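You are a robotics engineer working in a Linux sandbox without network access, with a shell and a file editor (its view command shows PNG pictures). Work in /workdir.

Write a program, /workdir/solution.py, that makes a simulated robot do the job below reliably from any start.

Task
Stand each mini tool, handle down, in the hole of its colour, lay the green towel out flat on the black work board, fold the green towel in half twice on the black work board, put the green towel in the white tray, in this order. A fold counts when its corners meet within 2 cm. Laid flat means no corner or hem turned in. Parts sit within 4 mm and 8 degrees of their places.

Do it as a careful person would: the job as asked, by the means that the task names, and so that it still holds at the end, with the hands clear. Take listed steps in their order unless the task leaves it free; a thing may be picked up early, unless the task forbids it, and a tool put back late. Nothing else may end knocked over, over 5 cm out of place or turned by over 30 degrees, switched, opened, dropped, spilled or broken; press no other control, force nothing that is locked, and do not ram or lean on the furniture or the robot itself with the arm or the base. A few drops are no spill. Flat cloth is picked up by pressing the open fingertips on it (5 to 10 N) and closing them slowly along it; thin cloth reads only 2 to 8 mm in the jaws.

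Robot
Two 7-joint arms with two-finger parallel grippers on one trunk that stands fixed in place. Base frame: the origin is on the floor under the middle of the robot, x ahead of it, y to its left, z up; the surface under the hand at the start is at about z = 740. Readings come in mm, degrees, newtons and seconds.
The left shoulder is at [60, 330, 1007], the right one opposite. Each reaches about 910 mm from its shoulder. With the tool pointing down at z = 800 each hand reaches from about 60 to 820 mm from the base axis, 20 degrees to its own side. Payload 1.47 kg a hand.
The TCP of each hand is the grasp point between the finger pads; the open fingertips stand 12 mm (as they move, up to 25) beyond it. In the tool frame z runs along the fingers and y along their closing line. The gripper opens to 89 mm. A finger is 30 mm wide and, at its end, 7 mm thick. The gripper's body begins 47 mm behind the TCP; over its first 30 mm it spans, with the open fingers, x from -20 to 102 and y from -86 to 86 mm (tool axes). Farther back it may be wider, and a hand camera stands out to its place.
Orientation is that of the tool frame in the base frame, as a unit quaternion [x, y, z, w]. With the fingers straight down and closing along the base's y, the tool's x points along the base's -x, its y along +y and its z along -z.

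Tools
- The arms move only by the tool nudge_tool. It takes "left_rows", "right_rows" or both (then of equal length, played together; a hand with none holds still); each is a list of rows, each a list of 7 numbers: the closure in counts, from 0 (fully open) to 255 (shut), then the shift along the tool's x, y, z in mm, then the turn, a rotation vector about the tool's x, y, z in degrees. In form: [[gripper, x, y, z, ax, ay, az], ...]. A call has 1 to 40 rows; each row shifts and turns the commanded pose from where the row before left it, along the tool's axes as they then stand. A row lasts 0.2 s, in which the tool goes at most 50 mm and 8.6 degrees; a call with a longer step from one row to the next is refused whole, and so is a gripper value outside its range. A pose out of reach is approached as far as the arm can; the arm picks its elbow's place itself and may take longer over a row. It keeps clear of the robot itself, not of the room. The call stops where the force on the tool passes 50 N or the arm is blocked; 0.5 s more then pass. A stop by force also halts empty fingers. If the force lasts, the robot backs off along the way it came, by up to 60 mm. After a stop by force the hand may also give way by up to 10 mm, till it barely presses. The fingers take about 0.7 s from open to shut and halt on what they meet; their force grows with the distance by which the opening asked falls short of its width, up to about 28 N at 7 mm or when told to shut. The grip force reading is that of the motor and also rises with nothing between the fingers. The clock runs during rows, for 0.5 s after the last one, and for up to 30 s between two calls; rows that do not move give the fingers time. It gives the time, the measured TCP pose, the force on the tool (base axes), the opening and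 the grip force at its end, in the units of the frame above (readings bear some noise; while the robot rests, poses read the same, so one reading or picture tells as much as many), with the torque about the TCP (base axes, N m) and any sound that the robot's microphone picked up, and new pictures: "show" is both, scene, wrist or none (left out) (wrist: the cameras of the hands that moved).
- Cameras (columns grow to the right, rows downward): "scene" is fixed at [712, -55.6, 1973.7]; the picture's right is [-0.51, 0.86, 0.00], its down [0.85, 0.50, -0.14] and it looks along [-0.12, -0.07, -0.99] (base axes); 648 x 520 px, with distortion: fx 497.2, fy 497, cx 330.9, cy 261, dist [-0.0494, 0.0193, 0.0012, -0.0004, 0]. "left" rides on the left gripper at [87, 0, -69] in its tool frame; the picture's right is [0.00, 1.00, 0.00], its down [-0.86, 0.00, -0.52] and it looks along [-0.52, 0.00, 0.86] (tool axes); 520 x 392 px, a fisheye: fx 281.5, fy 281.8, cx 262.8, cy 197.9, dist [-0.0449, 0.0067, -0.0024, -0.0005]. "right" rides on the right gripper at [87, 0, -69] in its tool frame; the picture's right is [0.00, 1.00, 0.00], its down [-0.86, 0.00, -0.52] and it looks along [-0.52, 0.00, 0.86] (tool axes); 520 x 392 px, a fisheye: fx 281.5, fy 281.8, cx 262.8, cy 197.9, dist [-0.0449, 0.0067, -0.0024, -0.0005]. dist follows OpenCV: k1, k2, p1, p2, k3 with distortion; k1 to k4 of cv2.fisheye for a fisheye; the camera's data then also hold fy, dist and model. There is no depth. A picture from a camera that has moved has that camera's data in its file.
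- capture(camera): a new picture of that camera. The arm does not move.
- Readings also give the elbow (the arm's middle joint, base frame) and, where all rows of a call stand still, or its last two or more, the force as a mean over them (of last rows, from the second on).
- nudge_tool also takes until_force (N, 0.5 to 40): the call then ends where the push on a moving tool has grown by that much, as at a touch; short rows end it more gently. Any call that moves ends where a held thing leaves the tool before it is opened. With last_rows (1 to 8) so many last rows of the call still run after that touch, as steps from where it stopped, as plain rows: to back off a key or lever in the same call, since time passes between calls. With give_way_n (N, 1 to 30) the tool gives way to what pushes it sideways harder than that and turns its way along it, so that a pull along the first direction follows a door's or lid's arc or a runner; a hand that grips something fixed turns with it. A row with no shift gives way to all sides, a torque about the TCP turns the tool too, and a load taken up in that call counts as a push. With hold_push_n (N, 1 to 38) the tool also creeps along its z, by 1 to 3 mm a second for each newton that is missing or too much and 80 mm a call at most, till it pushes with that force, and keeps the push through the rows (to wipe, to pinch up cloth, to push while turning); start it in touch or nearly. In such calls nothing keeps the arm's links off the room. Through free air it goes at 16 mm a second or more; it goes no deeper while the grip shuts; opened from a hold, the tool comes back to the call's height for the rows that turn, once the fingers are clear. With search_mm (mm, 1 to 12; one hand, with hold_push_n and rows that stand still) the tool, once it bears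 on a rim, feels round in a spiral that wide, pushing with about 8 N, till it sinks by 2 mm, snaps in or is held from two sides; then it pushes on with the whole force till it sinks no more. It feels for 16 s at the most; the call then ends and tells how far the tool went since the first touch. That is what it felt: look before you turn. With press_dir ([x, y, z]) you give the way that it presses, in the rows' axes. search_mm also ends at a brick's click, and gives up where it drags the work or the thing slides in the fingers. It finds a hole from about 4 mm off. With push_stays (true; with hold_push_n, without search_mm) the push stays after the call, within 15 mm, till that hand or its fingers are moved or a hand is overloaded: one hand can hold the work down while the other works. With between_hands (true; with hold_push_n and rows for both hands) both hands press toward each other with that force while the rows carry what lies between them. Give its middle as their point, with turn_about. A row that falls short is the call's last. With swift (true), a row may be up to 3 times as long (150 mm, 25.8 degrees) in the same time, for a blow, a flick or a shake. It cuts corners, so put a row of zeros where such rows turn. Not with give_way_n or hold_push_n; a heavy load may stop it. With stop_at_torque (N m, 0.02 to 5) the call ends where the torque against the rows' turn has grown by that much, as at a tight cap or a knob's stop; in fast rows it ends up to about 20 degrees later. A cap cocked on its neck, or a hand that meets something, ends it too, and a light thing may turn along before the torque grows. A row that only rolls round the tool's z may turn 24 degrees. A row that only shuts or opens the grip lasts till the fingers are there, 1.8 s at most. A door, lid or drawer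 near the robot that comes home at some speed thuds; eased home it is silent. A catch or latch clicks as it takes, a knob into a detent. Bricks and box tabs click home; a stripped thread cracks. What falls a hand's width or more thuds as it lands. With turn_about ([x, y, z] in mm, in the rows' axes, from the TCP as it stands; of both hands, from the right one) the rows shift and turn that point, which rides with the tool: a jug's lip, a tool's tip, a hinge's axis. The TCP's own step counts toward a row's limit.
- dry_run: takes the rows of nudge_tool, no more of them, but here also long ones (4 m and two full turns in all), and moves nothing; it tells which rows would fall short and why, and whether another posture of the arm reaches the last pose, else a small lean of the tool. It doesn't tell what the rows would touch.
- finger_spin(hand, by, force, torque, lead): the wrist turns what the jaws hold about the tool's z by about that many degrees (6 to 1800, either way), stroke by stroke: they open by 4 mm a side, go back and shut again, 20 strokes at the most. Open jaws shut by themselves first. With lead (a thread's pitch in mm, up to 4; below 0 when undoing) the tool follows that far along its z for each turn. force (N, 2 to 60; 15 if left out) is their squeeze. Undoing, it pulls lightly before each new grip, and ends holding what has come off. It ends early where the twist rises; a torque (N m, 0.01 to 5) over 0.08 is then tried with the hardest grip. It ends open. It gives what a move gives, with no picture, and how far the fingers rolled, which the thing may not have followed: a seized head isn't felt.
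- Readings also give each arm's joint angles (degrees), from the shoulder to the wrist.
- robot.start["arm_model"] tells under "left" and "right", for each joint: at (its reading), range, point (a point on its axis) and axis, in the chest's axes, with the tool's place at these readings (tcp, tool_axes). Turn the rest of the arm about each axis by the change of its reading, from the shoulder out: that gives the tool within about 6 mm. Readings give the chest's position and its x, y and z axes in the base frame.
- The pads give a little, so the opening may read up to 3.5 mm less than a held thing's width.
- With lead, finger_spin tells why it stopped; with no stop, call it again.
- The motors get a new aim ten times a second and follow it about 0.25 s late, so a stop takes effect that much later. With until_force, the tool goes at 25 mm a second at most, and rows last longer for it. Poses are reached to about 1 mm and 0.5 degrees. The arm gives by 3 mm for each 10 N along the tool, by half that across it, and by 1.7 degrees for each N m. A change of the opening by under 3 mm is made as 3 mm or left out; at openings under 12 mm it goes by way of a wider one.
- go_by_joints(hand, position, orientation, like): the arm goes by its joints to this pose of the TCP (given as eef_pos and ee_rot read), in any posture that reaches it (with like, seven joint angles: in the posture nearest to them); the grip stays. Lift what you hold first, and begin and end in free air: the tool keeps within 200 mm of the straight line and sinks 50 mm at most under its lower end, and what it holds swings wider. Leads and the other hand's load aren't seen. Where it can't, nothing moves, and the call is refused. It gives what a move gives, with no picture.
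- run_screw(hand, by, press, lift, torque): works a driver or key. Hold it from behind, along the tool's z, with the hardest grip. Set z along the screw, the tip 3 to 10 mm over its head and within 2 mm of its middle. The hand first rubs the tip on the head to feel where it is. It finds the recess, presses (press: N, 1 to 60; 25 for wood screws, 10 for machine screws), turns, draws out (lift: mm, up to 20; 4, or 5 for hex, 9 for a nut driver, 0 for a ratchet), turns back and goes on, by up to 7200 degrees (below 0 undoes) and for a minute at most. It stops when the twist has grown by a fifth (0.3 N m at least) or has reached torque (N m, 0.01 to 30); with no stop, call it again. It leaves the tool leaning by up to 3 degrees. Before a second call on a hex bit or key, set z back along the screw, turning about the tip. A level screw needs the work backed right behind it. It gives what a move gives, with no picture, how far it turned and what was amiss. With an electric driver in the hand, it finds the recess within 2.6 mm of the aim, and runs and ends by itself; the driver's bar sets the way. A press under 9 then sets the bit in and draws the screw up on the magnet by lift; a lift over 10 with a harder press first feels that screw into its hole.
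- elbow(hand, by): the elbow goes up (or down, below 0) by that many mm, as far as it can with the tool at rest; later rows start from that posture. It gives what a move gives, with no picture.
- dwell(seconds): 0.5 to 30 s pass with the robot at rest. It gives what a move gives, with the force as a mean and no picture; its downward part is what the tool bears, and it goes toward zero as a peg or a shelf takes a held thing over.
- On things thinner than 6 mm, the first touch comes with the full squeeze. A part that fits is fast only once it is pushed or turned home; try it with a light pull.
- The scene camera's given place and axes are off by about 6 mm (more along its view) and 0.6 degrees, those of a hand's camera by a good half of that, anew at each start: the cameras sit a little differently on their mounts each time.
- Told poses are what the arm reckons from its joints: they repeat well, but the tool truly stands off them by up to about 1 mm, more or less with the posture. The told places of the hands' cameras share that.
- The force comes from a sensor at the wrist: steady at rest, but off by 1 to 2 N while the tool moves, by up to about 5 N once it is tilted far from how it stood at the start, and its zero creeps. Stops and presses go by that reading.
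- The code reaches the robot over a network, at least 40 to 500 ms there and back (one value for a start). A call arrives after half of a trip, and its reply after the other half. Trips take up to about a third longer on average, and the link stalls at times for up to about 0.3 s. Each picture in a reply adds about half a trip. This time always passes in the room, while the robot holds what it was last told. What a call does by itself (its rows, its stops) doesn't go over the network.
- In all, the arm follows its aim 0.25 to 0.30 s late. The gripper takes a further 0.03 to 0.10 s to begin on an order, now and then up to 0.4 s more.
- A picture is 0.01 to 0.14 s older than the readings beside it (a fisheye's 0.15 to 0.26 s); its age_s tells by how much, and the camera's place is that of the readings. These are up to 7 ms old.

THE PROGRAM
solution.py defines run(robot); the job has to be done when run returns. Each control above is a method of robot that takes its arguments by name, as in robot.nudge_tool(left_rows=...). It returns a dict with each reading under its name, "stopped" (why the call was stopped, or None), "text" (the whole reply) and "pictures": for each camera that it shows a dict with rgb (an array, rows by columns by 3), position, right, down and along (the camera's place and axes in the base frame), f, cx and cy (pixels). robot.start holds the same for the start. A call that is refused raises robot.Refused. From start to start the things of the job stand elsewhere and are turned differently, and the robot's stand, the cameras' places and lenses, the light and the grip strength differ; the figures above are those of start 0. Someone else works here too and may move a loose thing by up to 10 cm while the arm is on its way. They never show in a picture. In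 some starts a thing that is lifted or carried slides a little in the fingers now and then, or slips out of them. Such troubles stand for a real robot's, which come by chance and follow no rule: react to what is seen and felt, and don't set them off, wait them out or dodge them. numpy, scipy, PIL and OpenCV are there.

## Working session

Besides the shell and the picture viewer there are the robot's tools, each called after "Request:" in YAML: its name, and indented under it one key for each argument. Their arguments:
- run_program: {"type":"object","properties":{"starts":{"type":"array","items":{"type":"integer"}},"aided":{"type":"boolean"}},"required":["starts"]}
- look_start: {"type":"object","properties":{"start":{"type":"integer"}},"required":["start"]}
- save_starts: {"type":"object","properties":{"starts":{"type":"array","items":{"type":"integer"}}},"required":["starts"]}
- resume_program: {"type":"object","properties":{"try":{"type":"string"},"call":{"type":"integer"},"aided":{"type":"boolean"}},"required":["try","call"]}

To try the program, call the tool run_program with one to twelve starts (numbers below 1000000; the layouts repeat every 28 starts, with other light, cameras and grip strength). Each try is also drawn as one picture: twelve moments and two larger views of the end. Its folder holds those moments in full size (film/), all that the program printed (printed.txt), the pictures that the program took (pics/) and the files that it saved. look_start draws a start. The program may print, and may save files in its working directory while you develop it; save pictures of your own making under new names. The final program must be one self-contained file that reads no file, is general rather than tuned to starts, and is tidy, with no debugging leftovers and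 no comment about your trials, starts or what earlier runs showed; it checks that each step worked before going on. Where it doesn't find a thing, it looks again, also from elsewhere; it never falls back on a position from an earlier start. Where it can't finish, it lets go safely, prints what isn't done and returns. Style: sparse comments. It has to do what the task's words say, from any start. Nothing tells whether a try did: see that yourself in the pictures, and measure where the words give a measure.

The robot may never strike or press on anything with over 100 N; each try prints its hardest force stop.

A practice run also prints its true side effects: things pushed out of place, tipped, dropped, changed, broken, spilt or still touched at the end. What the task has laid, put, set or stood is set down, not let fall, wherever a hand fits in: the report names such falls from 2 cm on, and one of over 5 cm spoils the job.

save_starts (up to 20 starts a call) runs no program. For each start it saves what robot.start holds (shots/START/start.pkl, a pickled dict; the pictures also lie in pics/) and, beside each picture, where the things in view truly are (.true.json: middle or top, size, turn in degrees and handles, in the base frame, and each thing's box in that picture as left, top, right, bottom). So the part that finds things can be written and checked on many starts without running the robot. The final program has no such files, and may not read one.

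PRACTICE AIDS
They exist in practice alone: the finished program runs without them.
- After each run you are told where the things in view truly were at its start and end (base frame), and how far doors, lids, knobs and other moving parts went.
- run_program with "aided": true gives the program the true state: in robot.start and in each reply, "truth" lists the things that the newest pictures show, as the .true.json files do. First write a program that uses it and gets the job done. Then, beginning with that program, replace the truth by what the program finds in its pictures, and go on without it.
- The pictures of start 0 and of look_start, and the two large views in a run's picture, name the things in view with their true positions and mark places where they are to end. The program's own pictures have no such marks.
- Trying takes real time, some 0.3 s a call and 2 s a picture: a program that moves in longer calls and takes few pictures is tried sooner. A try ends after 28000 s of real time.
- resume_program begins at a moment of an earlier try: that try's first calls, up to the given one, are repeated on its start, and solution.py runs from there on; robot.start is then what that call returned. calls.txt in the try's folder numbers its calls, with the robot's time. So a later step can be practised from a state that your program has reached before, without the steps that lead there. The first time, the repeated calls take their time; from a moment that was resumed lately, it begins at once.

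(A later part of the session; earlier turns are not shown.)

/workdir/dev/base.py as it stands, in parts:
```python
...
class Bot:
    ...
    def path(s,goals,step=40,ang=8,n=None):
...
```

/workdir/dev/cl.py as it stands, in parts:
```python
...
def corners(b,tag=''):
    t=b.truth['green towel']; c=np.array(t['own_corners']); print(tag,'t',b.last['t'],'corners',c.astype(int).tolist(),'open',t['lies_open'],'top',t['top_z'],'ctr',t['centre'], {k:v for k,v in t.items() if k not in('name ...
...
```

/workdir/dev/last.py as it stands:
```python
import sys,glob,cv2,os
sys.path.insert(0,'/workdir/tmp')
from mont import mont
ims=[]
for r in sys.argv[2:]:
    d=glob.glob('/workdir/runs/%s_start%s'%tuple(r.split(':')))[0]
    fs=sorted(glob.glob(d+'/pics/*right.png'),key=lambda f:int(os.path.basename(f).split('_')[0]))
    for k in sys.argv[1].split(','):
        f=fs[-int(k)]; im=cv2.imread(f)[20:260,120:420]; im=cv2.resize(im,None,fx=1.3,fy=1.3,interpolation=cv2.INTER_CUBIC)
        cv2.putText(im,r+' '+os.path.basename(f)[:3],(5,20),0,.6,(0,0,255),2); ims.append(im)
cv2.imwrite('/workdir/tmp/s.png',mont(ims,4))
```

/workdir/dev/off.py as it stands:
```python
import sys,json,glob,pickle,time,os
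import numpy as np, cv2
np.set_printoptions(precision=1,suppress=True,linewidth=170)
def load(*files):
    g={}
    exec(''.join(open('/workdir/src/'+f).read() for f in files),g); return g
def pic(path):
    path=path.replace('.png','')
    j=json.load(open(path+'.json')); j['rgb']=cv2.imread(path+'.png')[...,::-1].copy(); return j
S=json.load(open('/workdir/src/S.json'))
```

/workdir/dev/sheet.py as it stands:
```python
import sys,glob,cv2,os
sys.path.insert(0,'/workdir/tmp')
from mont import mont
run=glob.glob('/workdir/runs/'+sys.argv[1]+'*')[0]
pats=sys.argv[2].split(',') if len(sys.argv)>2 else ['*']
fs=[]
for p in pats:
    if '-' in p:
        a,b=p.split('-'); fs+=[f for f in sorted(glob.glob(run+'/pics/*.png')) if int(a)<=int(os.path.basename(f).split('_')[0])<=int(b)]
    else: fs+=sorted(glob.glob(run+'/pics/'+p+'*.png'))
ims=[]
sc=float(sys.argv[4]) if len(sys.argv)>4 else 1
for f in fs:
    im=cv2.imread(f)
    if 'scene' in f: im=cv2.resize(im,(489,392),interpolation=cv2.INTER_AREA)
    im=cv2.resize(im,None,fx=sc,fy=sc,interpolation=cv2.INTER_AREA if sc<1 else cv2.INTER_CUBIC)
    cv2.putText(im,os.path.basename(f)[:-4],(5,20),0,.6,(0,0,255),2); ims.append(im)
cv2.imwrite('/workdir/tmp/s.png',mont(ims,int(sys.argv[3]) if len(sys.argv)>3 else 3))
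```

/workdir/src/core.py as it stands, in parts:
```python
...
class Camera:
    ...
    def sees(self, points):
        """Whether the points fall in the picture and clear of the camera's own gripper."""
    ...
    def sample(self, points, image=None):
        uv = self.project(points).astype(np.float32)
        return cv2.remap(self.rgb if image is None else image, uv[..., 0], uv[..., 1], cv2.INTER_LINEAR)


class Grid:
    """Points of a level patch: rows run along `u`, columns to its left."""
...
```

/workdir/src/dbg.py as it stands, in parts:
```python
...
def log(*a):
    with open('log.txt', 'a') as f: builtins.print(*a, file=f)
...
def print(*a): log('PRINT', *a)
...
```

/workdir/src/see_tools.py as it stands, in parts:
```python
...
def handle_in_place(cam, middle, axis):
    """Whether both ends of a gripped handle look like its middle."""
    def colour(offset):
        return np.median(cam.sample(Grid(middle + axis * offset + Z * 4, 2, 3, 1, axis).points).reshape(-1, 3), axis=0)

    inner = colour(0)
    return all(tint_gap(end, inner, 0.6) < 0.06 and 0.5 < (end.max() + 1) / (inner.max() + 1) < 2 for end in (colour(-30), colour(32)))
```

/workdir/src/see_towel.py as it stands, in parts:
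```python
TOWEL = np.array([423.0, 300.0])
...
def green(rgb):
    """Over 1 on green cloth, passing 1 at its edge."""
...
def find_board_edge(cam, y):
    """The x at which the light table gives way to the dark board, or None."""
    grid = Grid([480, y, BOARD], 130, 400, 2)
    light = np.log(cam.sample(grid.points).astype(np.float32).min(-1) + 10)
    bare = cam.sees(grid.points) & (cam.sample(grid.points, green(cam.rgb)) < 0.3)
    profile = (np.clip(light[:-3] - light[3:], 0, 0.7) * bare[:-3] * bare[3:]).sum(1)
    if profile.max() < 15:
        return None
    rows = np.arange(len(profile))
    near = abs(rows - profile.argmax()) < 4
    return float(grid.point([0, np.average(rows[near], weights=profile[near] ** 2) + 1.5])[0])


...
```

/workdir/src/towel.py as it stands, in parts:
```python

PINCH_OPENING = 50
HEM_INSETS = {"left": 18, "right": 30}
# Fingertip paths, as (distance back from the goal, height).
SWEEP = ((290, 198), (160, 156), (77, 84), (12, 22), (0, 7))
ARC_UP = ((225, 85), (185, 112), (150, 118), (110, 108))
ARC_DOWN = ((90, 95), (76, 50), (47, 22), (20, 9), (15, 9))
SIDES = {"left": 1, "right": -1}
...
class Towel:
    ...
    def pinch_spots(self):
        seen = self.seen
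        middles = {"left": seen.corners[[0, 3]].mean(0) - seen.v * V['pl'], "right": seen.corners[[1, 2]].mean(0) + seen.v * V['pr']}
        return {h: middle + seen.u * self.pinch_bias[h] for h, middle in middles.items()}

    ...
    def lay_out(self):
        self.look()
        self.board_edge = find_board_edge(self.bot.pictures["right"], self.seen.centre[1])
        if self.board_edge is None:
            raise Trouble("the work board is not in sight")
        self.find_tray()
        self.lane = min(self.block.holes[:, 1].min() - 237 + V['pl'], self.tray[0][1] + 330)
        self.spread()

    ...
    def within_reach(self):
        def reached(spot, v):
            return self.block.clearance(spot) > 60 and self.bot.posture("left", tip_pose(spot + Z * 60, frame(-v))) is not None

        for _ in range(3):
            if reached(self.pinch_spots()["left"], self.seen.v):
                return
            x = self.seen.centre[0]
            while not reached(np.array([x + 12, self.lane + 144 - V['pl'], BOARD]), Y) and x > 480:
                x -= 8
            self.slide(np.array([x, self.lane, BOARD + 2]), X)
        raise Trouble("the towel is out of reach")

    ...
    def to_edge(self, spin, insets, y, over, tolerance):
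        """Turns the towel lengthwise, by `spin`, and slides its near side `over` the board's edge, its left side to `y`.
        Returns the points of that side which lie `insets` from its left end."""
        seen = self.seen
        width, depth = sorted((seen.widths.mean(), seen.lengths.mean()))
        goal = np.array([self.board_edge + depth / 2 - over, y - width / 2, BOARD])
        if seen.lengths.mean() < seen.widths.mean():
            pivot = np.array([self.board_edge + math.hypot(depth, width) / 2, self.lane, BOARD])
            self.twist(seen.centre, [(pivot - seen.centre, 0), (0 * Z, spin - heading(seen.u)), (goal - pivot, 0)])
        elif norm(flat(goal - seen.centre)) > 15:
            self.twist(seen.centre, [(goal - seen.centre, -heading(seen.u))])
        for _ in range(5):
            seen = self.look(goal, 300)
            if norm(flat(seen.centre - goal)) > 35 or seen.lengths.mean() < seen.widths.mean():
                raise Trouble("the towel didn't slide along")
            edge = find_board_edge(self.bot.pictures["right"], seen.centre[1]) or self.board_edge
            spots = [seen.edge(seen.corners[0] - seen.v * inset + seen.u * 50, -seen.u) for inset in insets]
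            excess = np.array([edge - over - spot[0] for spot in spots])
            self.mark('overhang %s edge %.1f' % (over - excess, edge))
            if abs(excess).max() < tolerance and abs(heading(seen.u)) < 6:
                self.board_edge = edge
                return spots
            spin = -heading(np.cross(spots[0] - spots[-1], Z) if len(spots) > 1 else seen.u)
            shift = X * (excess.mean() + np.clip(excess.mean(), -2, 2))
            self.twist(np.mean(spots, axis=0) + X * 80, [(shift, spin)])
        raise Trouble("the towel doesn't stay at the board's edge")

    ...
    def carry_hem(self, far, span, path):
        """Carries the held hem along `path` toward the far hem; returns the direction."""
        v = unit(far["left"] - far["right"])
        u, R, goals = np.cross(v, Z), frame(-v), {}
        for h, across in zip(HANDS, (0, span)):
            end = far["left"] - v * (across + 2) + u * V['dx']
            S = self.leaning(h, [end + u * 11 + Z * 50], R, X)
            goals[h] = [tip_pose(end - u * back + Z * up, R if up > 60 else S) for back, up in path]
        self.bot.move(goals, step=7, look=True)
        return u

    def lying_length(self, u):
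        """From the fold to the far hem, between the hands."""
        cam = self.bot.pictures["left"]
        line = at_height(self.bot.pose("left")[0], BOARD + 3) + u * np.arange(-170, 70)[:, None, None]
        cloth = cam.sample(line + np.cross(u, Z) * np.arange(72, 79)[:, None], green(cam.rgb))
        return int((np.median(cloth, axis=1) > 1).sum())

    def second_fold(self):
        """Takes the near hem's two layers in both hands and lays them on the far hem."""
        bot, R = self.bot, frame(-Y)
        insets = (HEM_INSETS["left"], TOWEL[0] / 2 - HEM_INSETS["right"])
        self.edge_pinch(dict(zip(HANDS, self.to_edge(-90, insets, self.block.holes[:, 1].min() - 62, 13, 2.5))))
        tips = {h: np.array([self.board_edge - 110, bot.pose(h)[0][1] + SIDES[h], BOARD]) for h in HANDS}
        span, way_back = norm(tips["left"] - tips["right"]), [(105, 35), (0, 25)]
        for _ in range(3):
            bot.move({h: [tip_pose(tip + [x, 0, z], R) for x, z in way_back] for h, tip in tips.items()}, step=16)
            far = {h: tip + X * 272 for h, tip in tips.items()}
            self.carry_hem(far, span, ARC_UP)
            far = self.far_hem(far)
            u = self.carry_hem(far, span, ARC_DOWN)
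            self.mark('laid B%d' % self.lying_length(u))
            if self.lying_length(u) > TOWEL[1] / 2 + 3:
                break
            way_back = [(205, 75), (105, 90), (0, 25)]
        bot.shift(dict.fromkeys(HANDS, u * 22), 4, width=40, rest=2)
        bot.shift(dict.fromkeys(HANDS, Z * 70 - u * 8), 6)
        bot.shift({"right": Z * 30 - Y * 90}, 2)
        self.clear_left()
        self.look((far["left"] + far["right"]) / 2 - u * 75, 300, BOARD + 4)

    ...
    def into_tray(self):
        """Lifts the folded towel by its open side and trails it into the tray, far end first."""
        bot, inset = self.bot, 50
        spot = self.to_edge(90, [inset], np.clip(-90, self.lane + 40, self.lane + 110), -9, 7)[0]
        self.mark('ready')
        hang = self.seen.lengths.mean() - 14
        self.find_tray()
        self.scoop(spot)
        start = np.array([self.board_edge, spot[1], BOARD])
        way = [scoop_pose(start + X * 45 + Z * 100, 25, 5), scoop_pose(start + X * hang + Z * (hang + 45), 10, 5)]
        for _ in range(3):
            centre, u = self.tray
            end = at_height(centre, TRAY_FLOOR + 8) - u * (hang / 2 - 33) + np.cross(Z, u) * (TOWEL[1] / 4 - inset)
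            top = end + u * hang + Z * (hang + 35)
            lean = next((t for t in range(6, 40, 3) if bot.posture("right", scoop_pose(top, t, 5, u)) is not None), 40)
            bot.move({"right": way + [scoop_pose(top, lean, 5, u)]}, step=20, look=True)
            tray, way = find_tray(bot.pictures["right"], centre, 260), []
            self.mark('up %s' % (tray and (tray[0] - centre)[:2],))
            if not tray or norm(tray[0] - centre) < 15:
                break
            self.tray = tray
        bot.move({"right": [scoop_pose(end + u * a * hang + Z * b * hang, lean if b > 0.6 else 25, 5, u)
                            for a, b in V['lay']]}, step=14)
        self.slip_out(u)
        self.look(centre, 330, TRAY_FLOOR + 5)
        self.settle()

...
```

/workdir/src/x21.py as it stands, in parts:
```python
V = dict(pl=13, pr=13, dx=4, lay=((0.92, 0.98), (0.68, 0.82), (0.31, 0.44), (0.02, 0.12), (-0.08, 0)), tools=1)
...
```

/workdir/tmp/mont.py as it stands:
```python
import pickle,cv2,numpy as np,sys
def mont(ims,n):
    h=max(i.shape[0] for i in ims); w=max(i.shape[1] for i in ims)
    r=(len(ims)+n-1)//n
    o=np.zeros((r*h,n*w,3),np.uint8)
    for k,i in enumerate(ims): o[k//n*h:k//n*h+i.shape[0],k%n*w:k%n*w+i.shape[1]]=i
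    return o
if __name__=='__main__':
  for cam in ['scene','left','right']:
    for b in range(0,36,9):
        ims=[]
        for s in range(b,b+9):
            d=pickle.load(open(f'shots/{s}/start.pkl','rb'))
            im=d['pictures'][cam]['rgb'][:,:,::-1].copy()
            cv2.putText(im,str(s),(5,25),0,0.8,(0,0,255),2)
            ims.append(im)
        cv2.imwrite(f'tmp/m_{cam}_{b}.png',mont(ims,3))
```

```bash
cd /workdir; python3 dev/rep.py 053 | sed 's/MOVED[^;]*; //g; s/tools:0,//' | cut -c1-420
```

```text
332 pl:10,pr:10,s:50; SHORT {'right': (array([ 761.1, -191.5,  990. ]), array([ 760. , -192.1,  938.8]), array([ 15.1,  65.3, -19.2,; r2.3/2.7!g9; CHK 0 -4; CHK 2 -2; F1 [10,-3] [3,-4] [209 211] [300 307]; c3.6/3.6!g7; r3.1/3.1!g5; B160 T0 z1/0; F2 12 1,9 1,4 -8,1 L150 145/215 212; rdy 12 ; lip -0.1 -2.1; c8.0/4.4; up[0,-2,]; room[19,27,]; END 14 -9,1 -2,2 1,-8 L212 209/146 146 t386
333 s:50; r2.5/2.5; CHK -4 -1; CHK 1 -0; F1 [9,-4] [6,-4] [211 211] [301 307]; c4.4/2.9!g9; r3.2/2.9!g5; B162 T2 z1/1; F2 13 5,9 4,6 -6,2 L151 148/213 209; rdy 14 ; lip -0.0 -2.4; c8.0/4.4; up[0,-0,]; room[20,30,]; END 15 -9,3 -6,2 -1,-10 L207 210/144 145 t272
334 pl:10,pr:10,s:-100; r2.9/2.3; CHK -1 -3; CHK -2 -1; F1 [9,-4] [5,-4] [209 213] [301 309]; c2.9/2.9; r2.9/2.9; B161 T0 z4/1; F2 12 3,9 5,6 -7,2 L153 146/215 212; rdy 12 ; lip 0.6 -2.1; c8.5/4.4; up[-2,0,]; room[16,32,]; END 13 -11,3 -5,7 -2,-6 L211 200/130 135 t291
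335 s:50; r2.4/2.4; CHK 2 -5; CHK 2 -3; F1 [13,-3] [2,-3] [211 211] [300 305]; c3.2/2.8; r2.4/2.8; B156 T0 z5/1; F2 16 1,16 3,9 -11,8 L148 145/214 212; rdy 16 ; lip -1.3 -2.1; c7.2/4.4; up[0,-0,]; room[19,29,]; END 17 -15,-1 -7,2 -5,-15 L210 211/145 145 t352
336 pl:10,pr:10,s:0; r2.4/2.4; CHK -2 -1; CHK 2 -0; F1 [12,-3] [3,-3] [208 211] [299 304]; c4.0/2.8!g11; r2.8/2.8!g7; B159 T0 z2/1; F2 13 4,12 1,10 -8,8 L150 147/215 210; rdy 13 ; lip 0.9 -2.3; c8.4/4.4; up[0,0,]; room[20,28,]; END 16 -12,3 -5,2 -4,-10 L210 212/146 143 t364
337 s:0; r2.4/2.4; CHK -6 -3; CHK -2 -2; F1 [8,-4] [5,-4] [211 210] [303 309]; c4.4/2.8!g9; r2.8/2.8!g5; B146 T0 z2/2; B151 T0 z0/1; B150 T-0 z1/2; F2 14 5,8 3,1 -3,-4 L153 140/212 212; rdy 14 ; lip 0.4 -2.1; c8.4/4.4; up[0,0,]; room[19,26,]; END 17 -10,4 -2,3 4,-6 L213 209/147 142 t321
338 pl:10,pr:10,s:0; r2.3/2.3; CHK 7 -5; CHK 8 -5; F1 [7,-4] [4,-5] [209 212] [301 309]; c3.6/6.3!g9; r2.6/2.6!g8; B157 T0 z1/1; F2 12 3,6 4,2 -7,0 L152 146/214 209; rdy 12 ; lip 0.4 -1.3; c7.9/4.3; up[0,2,]; room[21,28,]; END 13 -5,2 1,4 3,-8 L211 210/145 141 t261
339 s:-50; r2.4/2.4; CHK -1 -5; CHK 0 -3; F1 [11,-3] [5,-3] [210 213] [298 309]; c3.2/2.8!g13; r2.8/2.8!g12; B153 T1 z1/1; B155 T1 z1/1; F2 12 3,10 2,9 -7,4 L150 146/213 206; rdy 14 ; lip -0.7 -1.9; c7.6/4.4; up[0,2,]; room[23,27,]; END 15 -10,2 -7,2 -2,-10 L208 211/145 144 t352
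340 pl:10,pr:10,s:0; r2.4/2.4; CHK 2 -4; CHK -1 -5; F1 [6,-2] [-3,-2] [210 203] [301 292]; c4.3/2.9!g9; r3.1/2.9!g5; B158 T0 z0/1; F2 12 2,6 0,4 -8,7 L150 149/214 207; rdy 12 ; lip -1.7 -3.1; c8.4/4.3; up[-2,0,]; room[25,30,]; END 11 -5,1 0,1 -2,-9 L209 208/144 146 t258
341 s:100; r2.4/2.4; CHK -0 -4; CHK 1 -3; F1 [8,-5] [6,-4] [213 210] [302 310]; c2.7/2.7; r2.4/2.7; B158 T0 z3/2; F2 14 3,10 5,7 -6,1 L154 149/213 209; rdy 14 ; lip -0.2 -2.1; c7.7/4.4; up[-2,2,]; room[21,28,]; END 15 -10,1 -6,3 -1,-10 L207 208/147 146 t268
342 pl:10,pr:10,s:0; r2.4/2.4; CHK -3 -2; CHK 2 1; F1 [9,-3] [5,-3] [211 213] [301 308]; c4.0/2.8!g9; r2.8/2.8!g6; B162 T0 z1/1; F2 13 4,10 3,10 -8,7 L151 147/215 207; rdy 14 ; lip -11.0 -2.3; PRINT Trying again: the finger didn't find the board's edge; rdy 14 ; lip -0.4 -2.3; c8.8/4.4; up[0,0,]; room[30,27,]; END 14 -11,3 -9,3 -6,-10 L208 210/147 145 t295
343 s:0; r2.3/2.3; CHK -3 -2; CHK 3 -1; F1 [10,-4] [3,-4] [209 210] [300 304]; c4.4/2.9!g8; r3.2/2.9!g5; B162 T-0 z0/1; F2 11 4,9 0,9 -7,7 L153 145/214 207; rdy 12 ; lip 0.2 -2.4; c8.5/4.4; up[-2,2,]; room[19,29,]; END 14 -9,3 -3,1 -1,-8 L211 210/146 145 t350
```

```bash
cd /workdir; grep -h "closed\|raised" runs/053_start33[2347]/log.txt | cut -c1-150 | grep -v "w[78]\.[0-9] g[0-9]* | r"; python3 dev/last.py 2,3,5 053:334 053:337 053:335 053:340
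```

```text
  raised l p[669.4  37.4 791. ] F[0.1 0.  0. ] w2.3 g27 | r p[ 675.3 -240.4  791.4] F[ 0.   0.3 -0.4] w2.7 g9
  closed l p[467.9  37.2 775.8] F[-0.6  1.3  5.5] w3.6 g7 | r p[ 467.4 -124.   775.9] F[-1.3 -2.3  7. ] w3.6 g8
  raised l p[467.2  38.1 802.9] F[ 0.   0.6 -0.2] w3.1 g5 | r p[ 466.8 -124.2  802.7] F[-0.1 -0.4 -0.1] w3.1 g7
  raised l p[667.4  38.  790.6] F[-0.2  0.2  0.4] w2.5 g27 | r p[ 669.7 -233.1  791.1] F[-0.3  0.5 -0.4] w2.5 g28
  closed l p[468.   38.4 775.9] F[-2.5  0.9  6.7] w4.4 g9 | r p[ 468.3 -123.1  775.4] F[-1.6 -0.2  5.8] w2.9 g28
  raised l p[467.   39.2 802.6] F[ 0.  -0.4  0. ] w3.2 g5 | r p[ 467.2 -124.3  801.6] F[-0.4  0.8 -0.2] w2.9 g28
  raised l p[ 601.7 -112.9  790.4] F[-0.2 -0.6  0.1] w2.9 g19 | r p[ 599.5 -390.9  792.3] F[ 0.2  0.5 -0.1] w2.3 g22
  closed l p[ 467.9 -112.4  776. ] F[-1.   0.6  7. ] w2.9 g22 | r p[ 466.8 -275.4  775.7] F[-1.2 -0.3  5.8] w2.9 g22
  raised l p[ 467.2 -110.9  800.9] F[ 0.5 -0.1  0. ] w2.9 g22 | r p[ 466.3 -275.   803.7] F[ 0.2  0.1 -0.1] w2.9 g22
  raised l p[665.6 -13.5 790.8] F[-0.2 -0.3  0. ] w2.4 g28 | r p[ 665.4 -284.1  791.6] F[-0.2  0.  -0.6] w2.4 g28
  closed l p[466.7 -12.6 775.8] F[-1.1 -0.1  6.4] w4.4 g9 | r p[ 468.8 -175.5  775.9] F[-2.6  0.5  6.7] w2.8 g28
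  raised l p[466.4 -11.3 801.8] F[-0.3 -0.1 -0.2] w2.8 g5 | r p[ 467.5 -176.2  802.6] F[-0.1 -0.1 -0.4] w2.8 g28
```

View /workdir/tmp/s.png

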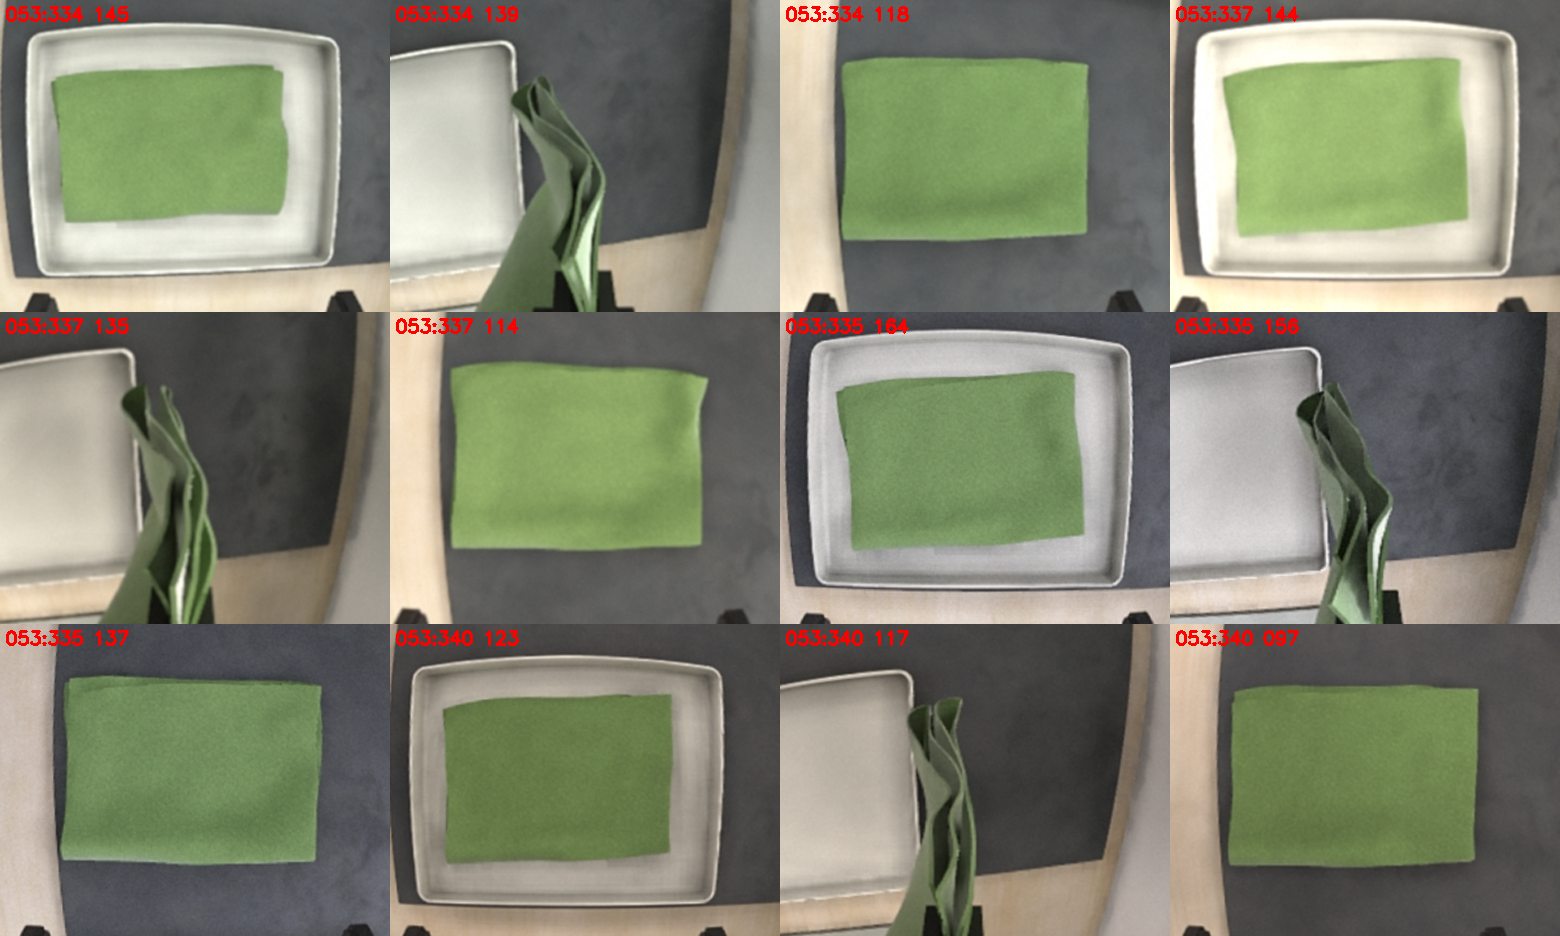

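```bash
cd /workdir; grep -h "inplace False" runs/*/log.txt | cut -c12-60 | tr '\n' ' '; grep -h "inplace" runs/*/log.txt | wc -l; python3 dev/sheet.py 050_start331 033,035,042,045,047,054,057,059,066,069,073,075 4 0.7
```

```text
False ['0.000 0.32', '0.006 0.95'] False ['0.015 2.07', '0.013 1.65'] False ['0.009 2.11', '0.021 1.36'] 78
```

View /workdir/tmp/s.png

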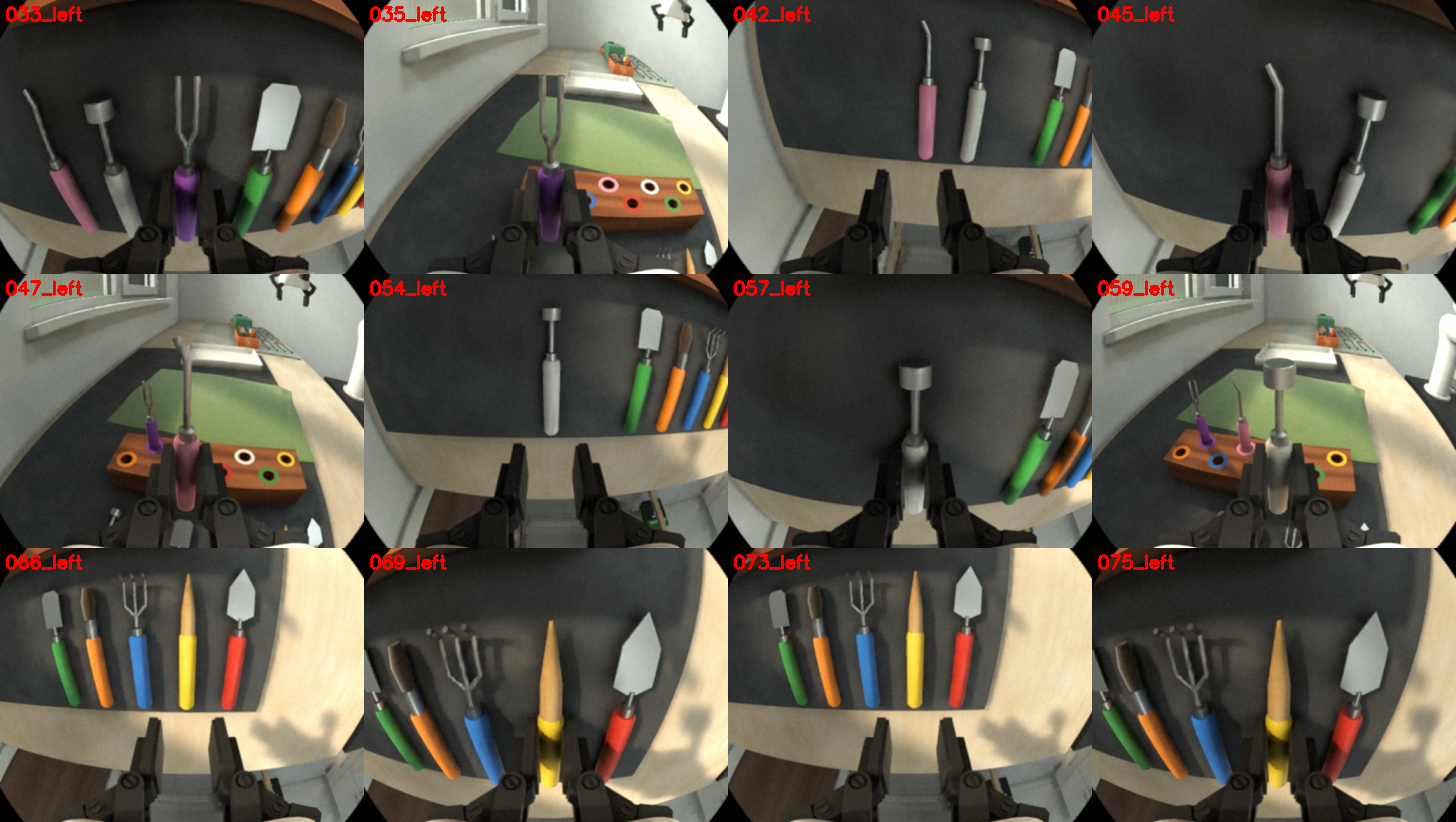

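```bash
cd /workdir; for s in 302 306; do grep -B7 -A3 "slide along" runs/049_start$s/log.txt | cut -c1-190; echo; done; grep -c "may have been moved\|block has been moved" runs/*/log.txt | grep -v ":0"; grep -h "overhang" runs/053*/log.txt | cut -c11-34 | tr '\n' ' '
```

```text
  look t 393.1 centre [583.6 -92.8] yaw 0.2 [298. 307.] [207. 209.] area 0.490 true [[736, 15], [436, 9], [432, 6], [732, 6]] err [  -0.4 -101.8]
  overhang [33.1 33.1] edge 425.8 t 393.1 true [[736, 15, 751], [436, 9, 753], [432, 6, 750], [732, 6, 750]]
  look t 402.2 centre [564.1 -93.5] yaw 0.2 [299. 300.] [209. 210.] area 0.485 true [[717, 14], [417, 9], [415, 6], [713, 5]] err [  -1.4 -102. ]
  overhang [27. 27.] edge 414.8 t 402.2 true [[717, 14, 751], [417, 9, 748], [415, 6, 741], [713, 5, 750]]
  look t 411.0 centre [551.3 -94. ] yaw 0.1 [296. 302.] [207. 210.] area 0.484 true [[703, 13], [405, 9], [402, 5], [700, 4]] err [  -1.2 -101.8]
  overhang [27.3 26.3] edge 402.6 t 411.0 true [[703, 13, 751], [405, 9, 743], [402, 5, 741], [700, 4, 750]]
  look t 419.8 centre [540.3 -94.3] yaw -0.3 [297. 299.] [207. 209.] area 0.482 true [[692, 13], [393, 9], [391, 6], [688, 5]] err [  -0.7 -102.5]
PRINT Trying again: the towel didn't slide along
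  look t 422.0 centre [540.6 -92.8] yaw -0.1 [297. 296.] [203. 207.] area 0.481 true [[692, 13], [393, 9], [391, 6], [688, 5]] err [  -0.4 -101. ]
  look t 431.9 centre [577.1 -89.7] yaw -0.2 [300. 303.] [207. 210.] area 0.485 true [[730, 19], [431, 13], [429, 9], [726, 10]] err [  -1.9 -102.5]
  overhang [11.6  8.6] edge 445.3 t 431.9 true [[730, 19, 751], [431, 13, 754], [429, 9, 743], [726, 10, 750]]

  look t 353.4 centre [ 585.3 -196.9] yaw 0.7 [306.1 292.1] [202.  209.9] area 0.486 true [[741, -84], [441, -94], [433, -99], [733, -96]] err [  -1.7 -103.7]
  overhang [13.8 19.9] edge 445.5 t 353.4 true [[741, -84, 751], [441, -94, 753], [433, -99, 750], [733, -96, 750]]
  look t 362.4 centre [ 581.5 -196.9] yaw 0.1 [303. 296.] [203. 211.] area 0.489 true [[738, -86], [439, -92], [431, -96], [730, -98]] err [  -3.  -103.9]
  overhang [34.8 35.8] edge 423.5 t 362.4 true [[738, -86, 751], [439, -92, 754], [431, -96, 749], [730, -98, 750]]
  look t 371.6 centre [ 562.3 -196.2] yaw -0.7 [300.9 296.9] [209.1 208.1] area 0.488 true [[718, -87], [418, -91], [412, -96], [710, -99]] err [  -2.2 -102.9]
  overhang [27.7 28.8] edge 410.6 t 371.6 true [[718, -87, 751], [418, -91, 747], [412, -96, 741], [710, -99, 750]]
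  look t 380.9 centre [ 545.5 -197.2] yaw -0.3 [301.9 295. ] [205.  210.1] area 0.488 true [[703, -87], [404, -90], [397, -95], [695, -99]] err [  -4.2 -104.4]
PRINT Trying again: the towel didn't slide along
  look t 383.0 centre [ 545.  -195.9] yaw -0.1 [300. 290.] [204. 209.] area 0.487 true [[703, -87], [404, -90], [397, -95], [695, -99]] err [  -4.7 -103.2]
  look t 392.8 centre [ 578.9 -190.9] yaw -1.4 [298.9 296.9] [208.2 209.3] area 0.480 true [[735, -82], [435, -87], [429, -92], [726, -95]] err [  -2.4 -101.9]
  overhang [34.9 32.1] edge 425.4 t 392.8 true [[735, -82, 751], [435, -87, 754], [429, -92, 743], [726, -95, 750]]

 [17.1 18.2] edge 445.1   [14. 14.] edge 445.3 t   [-3.] edge 445.2 t 324.  [16.3 20.3] edge 444.5   [14.6 14.1] edge 444.8   [-3.6] edge 444.9 t 208  [15. 17.] edge 444.7 t   [13. 13.] edge 444.7 t   [-2.] edge 444.5 t 222.  [-6.3] edge 444.7 t 231  [17.8 19.9] edge 446.6   [13.  13.8] edge 446.6   [-3.6] edge 446.7 t 287  [17.6 17.6] edge 444.2   [13.4 14.3] edge 444.5   [-1.8] edge 444.5 t 294  [-9.3] edge 444.0 t 304  [17.1 20.3] edge 445.1   [13.1 14.2] edge 445.1   [-2.3] edge 445.5 t 252  [18.2 20.2] edge 445.8   [13.5 13.5] edge 445.5   [-3.6] edge 444.8 t 195  [18.5 19.6] edge 447.3   [13.8 12.9] edge 447.0   [-1.9] edge 446.7 t 276  [-7.6] edge 446.3 t 286  [11.9 14. ] edge 446.1   [-3.2] edge 445.6 t 197  [15.9 19. ] edge 445.9   [13.9 13.9] edge 445.9   [-4.2] edge 445.7 t 211  [16.8 18.6] edge 445.2   [13.2 14.1] edge 444.7   [-6.6] edge 444.8 t 205  [-6.4] edge 445.0 t 228  [13.3 15.4] edge 445.3   [-2.3] edge 444.9 t 289 
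```

```bash
cd /workdir; cat > dev/edge.py <<'E'
from off import *
g=load('core.py','see_tools.py','see_towel.py')
out=[]
for d in sys.argv[1:]:
  for r in sorted(glob.glob('/workdir/runs/'+d)):
    row=[]
    for f in sorted(glob.glob(r+'/pics/*right.png')):
        p=pic(f)
        if not 1020<p['position'][2]<1070 or p['along'][2]>-0.85: continue
        cam=g['Camera'](p,88.7); o=g['find_towel'](cam,np.array([590,p['position'][1],751.]))
        if o is None: continue
        e=g['find_board_edge'](cam,o.centre[1]); row.append('%s:%s'%(os.path.basename(f)[:3],e and round(e)))
    print(r[-12:],*row)
E
cd dev; python3 edge.py 049_start302 049_start306
```

```text
049_start302 013:447 014:446 054:447 056:446 183:447 189:427 196:447 202:404 209:393 216:447 223:427 244:448 250:447
049_start306 015:441 016:441 164:442 171:442 177:407 183:442 191:422 197:404 204:442 210:442 217:442 238:442 244:442
```

```bash
cd /workdir/dev; python3 - <<'E'
from off import *
g=load('core.py','see_tools.py','see_towel.py'); ims=[]
for f in ('049_start302/pics/189_right','049_start306/pics/191_right'):
    p=pic('/workdir/runs/'+f); gr=g['green'](p['rgb'])
    ims+= [p['rgb'][...,::-1], cv2.cvtColor(np.clip(gr*120,0,255).astype(np.uint8),cv2.COLOR_GRAY2BGR)]
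cv2.imwrite('/workdir/tmp/s.png',cv2.resize(np.hstack(ims),None,fx=.7,fy=.7,interpolation=cv2.INTER_AREA))
E
```

```text
(no output)
```

View /workdir/tmp/s.png

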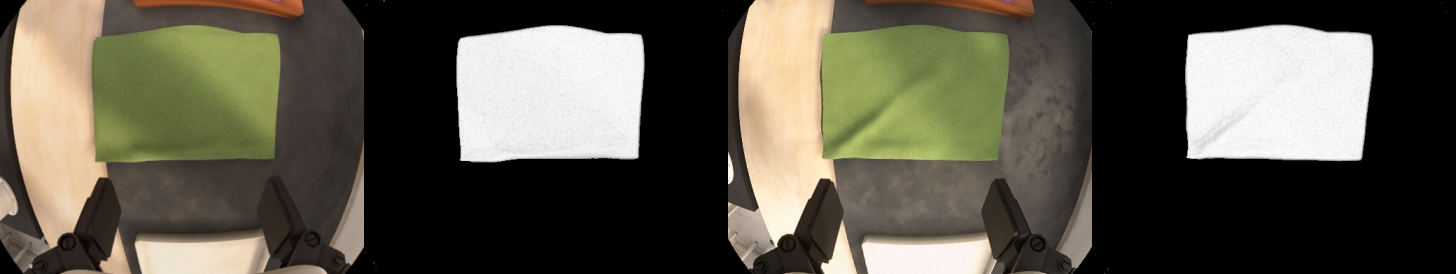

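```bash
cd /workdir/src; python3 - <<'E'
s=open('see_towel.py').read()
s=s.replace("""    bare = cam.sees(grid.points) & (cam.sample(grid.points, green(cam.rgb)) < 0.3)
""","""    cloth = cv2.morphologyEx(cam.sample(grid.points, green(cam.rgb)), cv2.MORPH_OPEN, np.ones((3, 3)))
    bare = cam.sees(grid.points) & (cv2.dilate(cloth, np.ones((11, 11))) < 0.3)
""")
open('see_towel.py','w').write(s)
s=open('see_tools.py').read()
s=s.replace("0.5 < (end.max() + 1) / (inner.max() + 1) < 2 for","end.max() > inner.max() / 2 for")
open('see_tools.py','w').write(s)
s=open('towel.py').read()
s=s.replace("V['pl'], \"right\": seen.corners[[1, 2]].mean(0) + seen.v * V['pr']}","PINCH_INSET,\n                   \"right\": seen.corners[[1, 2]].mean(0) + seen.v * PINCH_INSET}")
s=s.replace("- 237 + V['pl']","- 226").replace("self.lane + 144 - V['pl']","self.lane + 133")
s=s.replace("PINCH_OPENING = 50\n","PINCH_OPENING = 50\nPINCH_INSET = 11  # the fingers cover the hem, else the fold's end flops over\n")
s=s.replace(" + u * V['dx']","")
s=s.replace("ARC_UP = ((225, 85), (185, 112), (150, 118), (110, 108))","ARC_UP = ((221, 85), (181, 112), (146, 118), (106, 108))")
s=s.replace("ARC_DOWN = ((90, 95), (76, 50), (47, 22), (20, 9), (15, 9))","ARC_DOWN = ((86, 95), (72, 50), (43, 22), (16, 9), (11, 9))\n# The same in lengths of the hanging towel.\nTRAIL = ((0.92, 0.98), (0.68, 0.82), (0.31, 0.44), (0.02, 0.12), (-0.08, 0))")
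s=s.replace("end + u * 11 + Z * 50","end + u * 15 + Z * 50")
s=s.replace("for a, b in V['lay']","for a, b in TRAIL")
s=s.replace("self.lying_length(u) > TOWEL[1] / 2 + 3","self.lying_length(u) > TOWEL[1] / 2")
s=s.replace("(hang / 2 - 33)","(hang / 2 - 38)")
s=s.replace("""            edge = find_board_edge(self.bot.pictures["right"], seen.centre[1]) or self.board_edge
""","""            edge = find_board_edge(self.bot.pictures["right"], seen.centre[1])
            if edge is None or abs(edge - self.board_edge) > 8:
                edge = self.board_edge
""")
open('towel.py','w').write(s)
E
grep -n "V\[" towel.py; cd ../dev; python3 edge.py '049*' '050*' | sed 's/ [0-9]*:/ /g'
```

```text
049_start302 447 446 447 446 447 447 446 446 447 446 447 448 447
049_start303 449 449 447 447 446 446 447
049_start304 443 441 444 445 444
049_start305 450 443 448 448 447 446
049_start306 441 442 442 442 442 442 442 442 442 442 442 442 441
049_start307 445 447 445 447 445 445 443 443
049_start308 449 446 449 447 450 450 447 447
049_start309 448 450 447 447 446 445
049_start310 448 448 446 446 445 445
049_start311 438 445 438 438 439 437
049_start312 440 449 439 439 441 440
049_start313 435 451 None None 437 435
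050_start320 445 449 445 445 444 444
050_start321 451 450 449 449 448 448
050_start322 448 447 448 447 447 447 445 446 446 447 446 446
050_start323 447 446 447 447 447 447
050_start324 451 448 450 450 449 446 448
050_start325 444 451 443 443 442 441
050_start326 441 444 442 442 441 440
050_start327 446 456 445 445 445 444 445
050_start328 452 450 450 450 449 449
050_start329 447 449 446 446 445 445
050_start330 443 449 443 449 443 443 442 441 443
050_start331 447 445 447 447 446 446
```

```bash
cd /workdir/dev; cat > edge2.py <<'E'
from off import *
g=load('core.py','see_tools.py','see_towel.py'); Grid,green=g['Grid'],g['green']
for r in sorted(glob.glob('/workdir/runs/049*')+glob.glob('/workdir/runs/053*')):
    row=[]
    for f in sorted(glob.glob(r+'/pics/*right.png')):
        p=pic(f)
        if not 1020<p['position'][2]<1070 or p['along'][2]>-0.85: continue
        cam=g['Camera'](p,88.7); o=g['find_towel'](cam,np.array([590,p['position'][1],751.]))
        if o is None or o.points[:,0].min()>450 or o.area>7e4: continue
        grid = Grid([480, o.centre[1], 749.], 130, 400, 2)
        light = np.log(cam.sample(grid.points).astype(np.float32).min(-1) + 10)
        cloth = cv2.morphologyEx(cam.sample(grid.points, green(cam.rgb)), cv2.MORPH_OPEN, np.ones((3, 3)))
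        bare = cam.sees(grid.points) & (cv2.dilate(cloth, np.ones((11, 11))) < 0.3)
        profile = (np.clip(light[:-3] - light[3:], 0, 0.7) * bare[:-3] * bare[3:]).sum(1)
        k=profile.argmax(); rest=profile.copy(); rest[max(k-5,0):k+6]=0
        row.append('%s:%d/%d(n%d)'%(os.path.basename(f)[:3],profile.max(),rest.max(),bare[k].sum()))
    print(r[-3:],*row[:3])
E
python3 edge2.py
```

```text
302 054:82/17(n131) 183:17/4(n31) 189:17/4(n31)
303 165:17/3(n33) 172:16/3(n31)
304 012:93/15(n138) 077:21/4(n32)
305 062:23/4(n35) 069:22/4(n35)
306 164:19/4(n31) 171:20/5(n30) 177:20/3(n31)
307 178:20/6(n33) 185:18/5(n31)
308 099:18/6(n30) 106:19/5(n30)
309 065:16/4(n30) 072:17/3(n30)
310 151:18/5(n34) 158:18/4(n33)
311 174:19/5(n34) 182:19/5(n33) 210:56/7(n157)
312 078:17/4(n30) 085:16/3(n29) 115:38/12(n131)
313 065:14/4(n30) 072:13/5(n30) 104:39/7(n158)
332 013:92/19(n137) 055:93/19(n138) 113:21/4(n33)
333 062:20/3(n35) 069:20/3(n35)
334 074:17/4(n33) 081:17/4(n32)
335 100:17/5(n31) 107:17/3(n30)
336 104:17/5(n32) 111:17/4(n33) 149:41/8(n72)
337 067:15/5(n30) 074:15/4(n29)
338 055:18/5(n31) 063:16/3(n30) 095:42/8(n135)
339 089:17/4(n32) 096:18/4(n32)
340 065:20/5(n34) 097:55/7(n140)
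341 064:18/3(n32) 071:17/4(n31)
342 065:19/7(n30) 072:19/7(n31) 104:44/11(n126)
343 111:20/6(n36)
```

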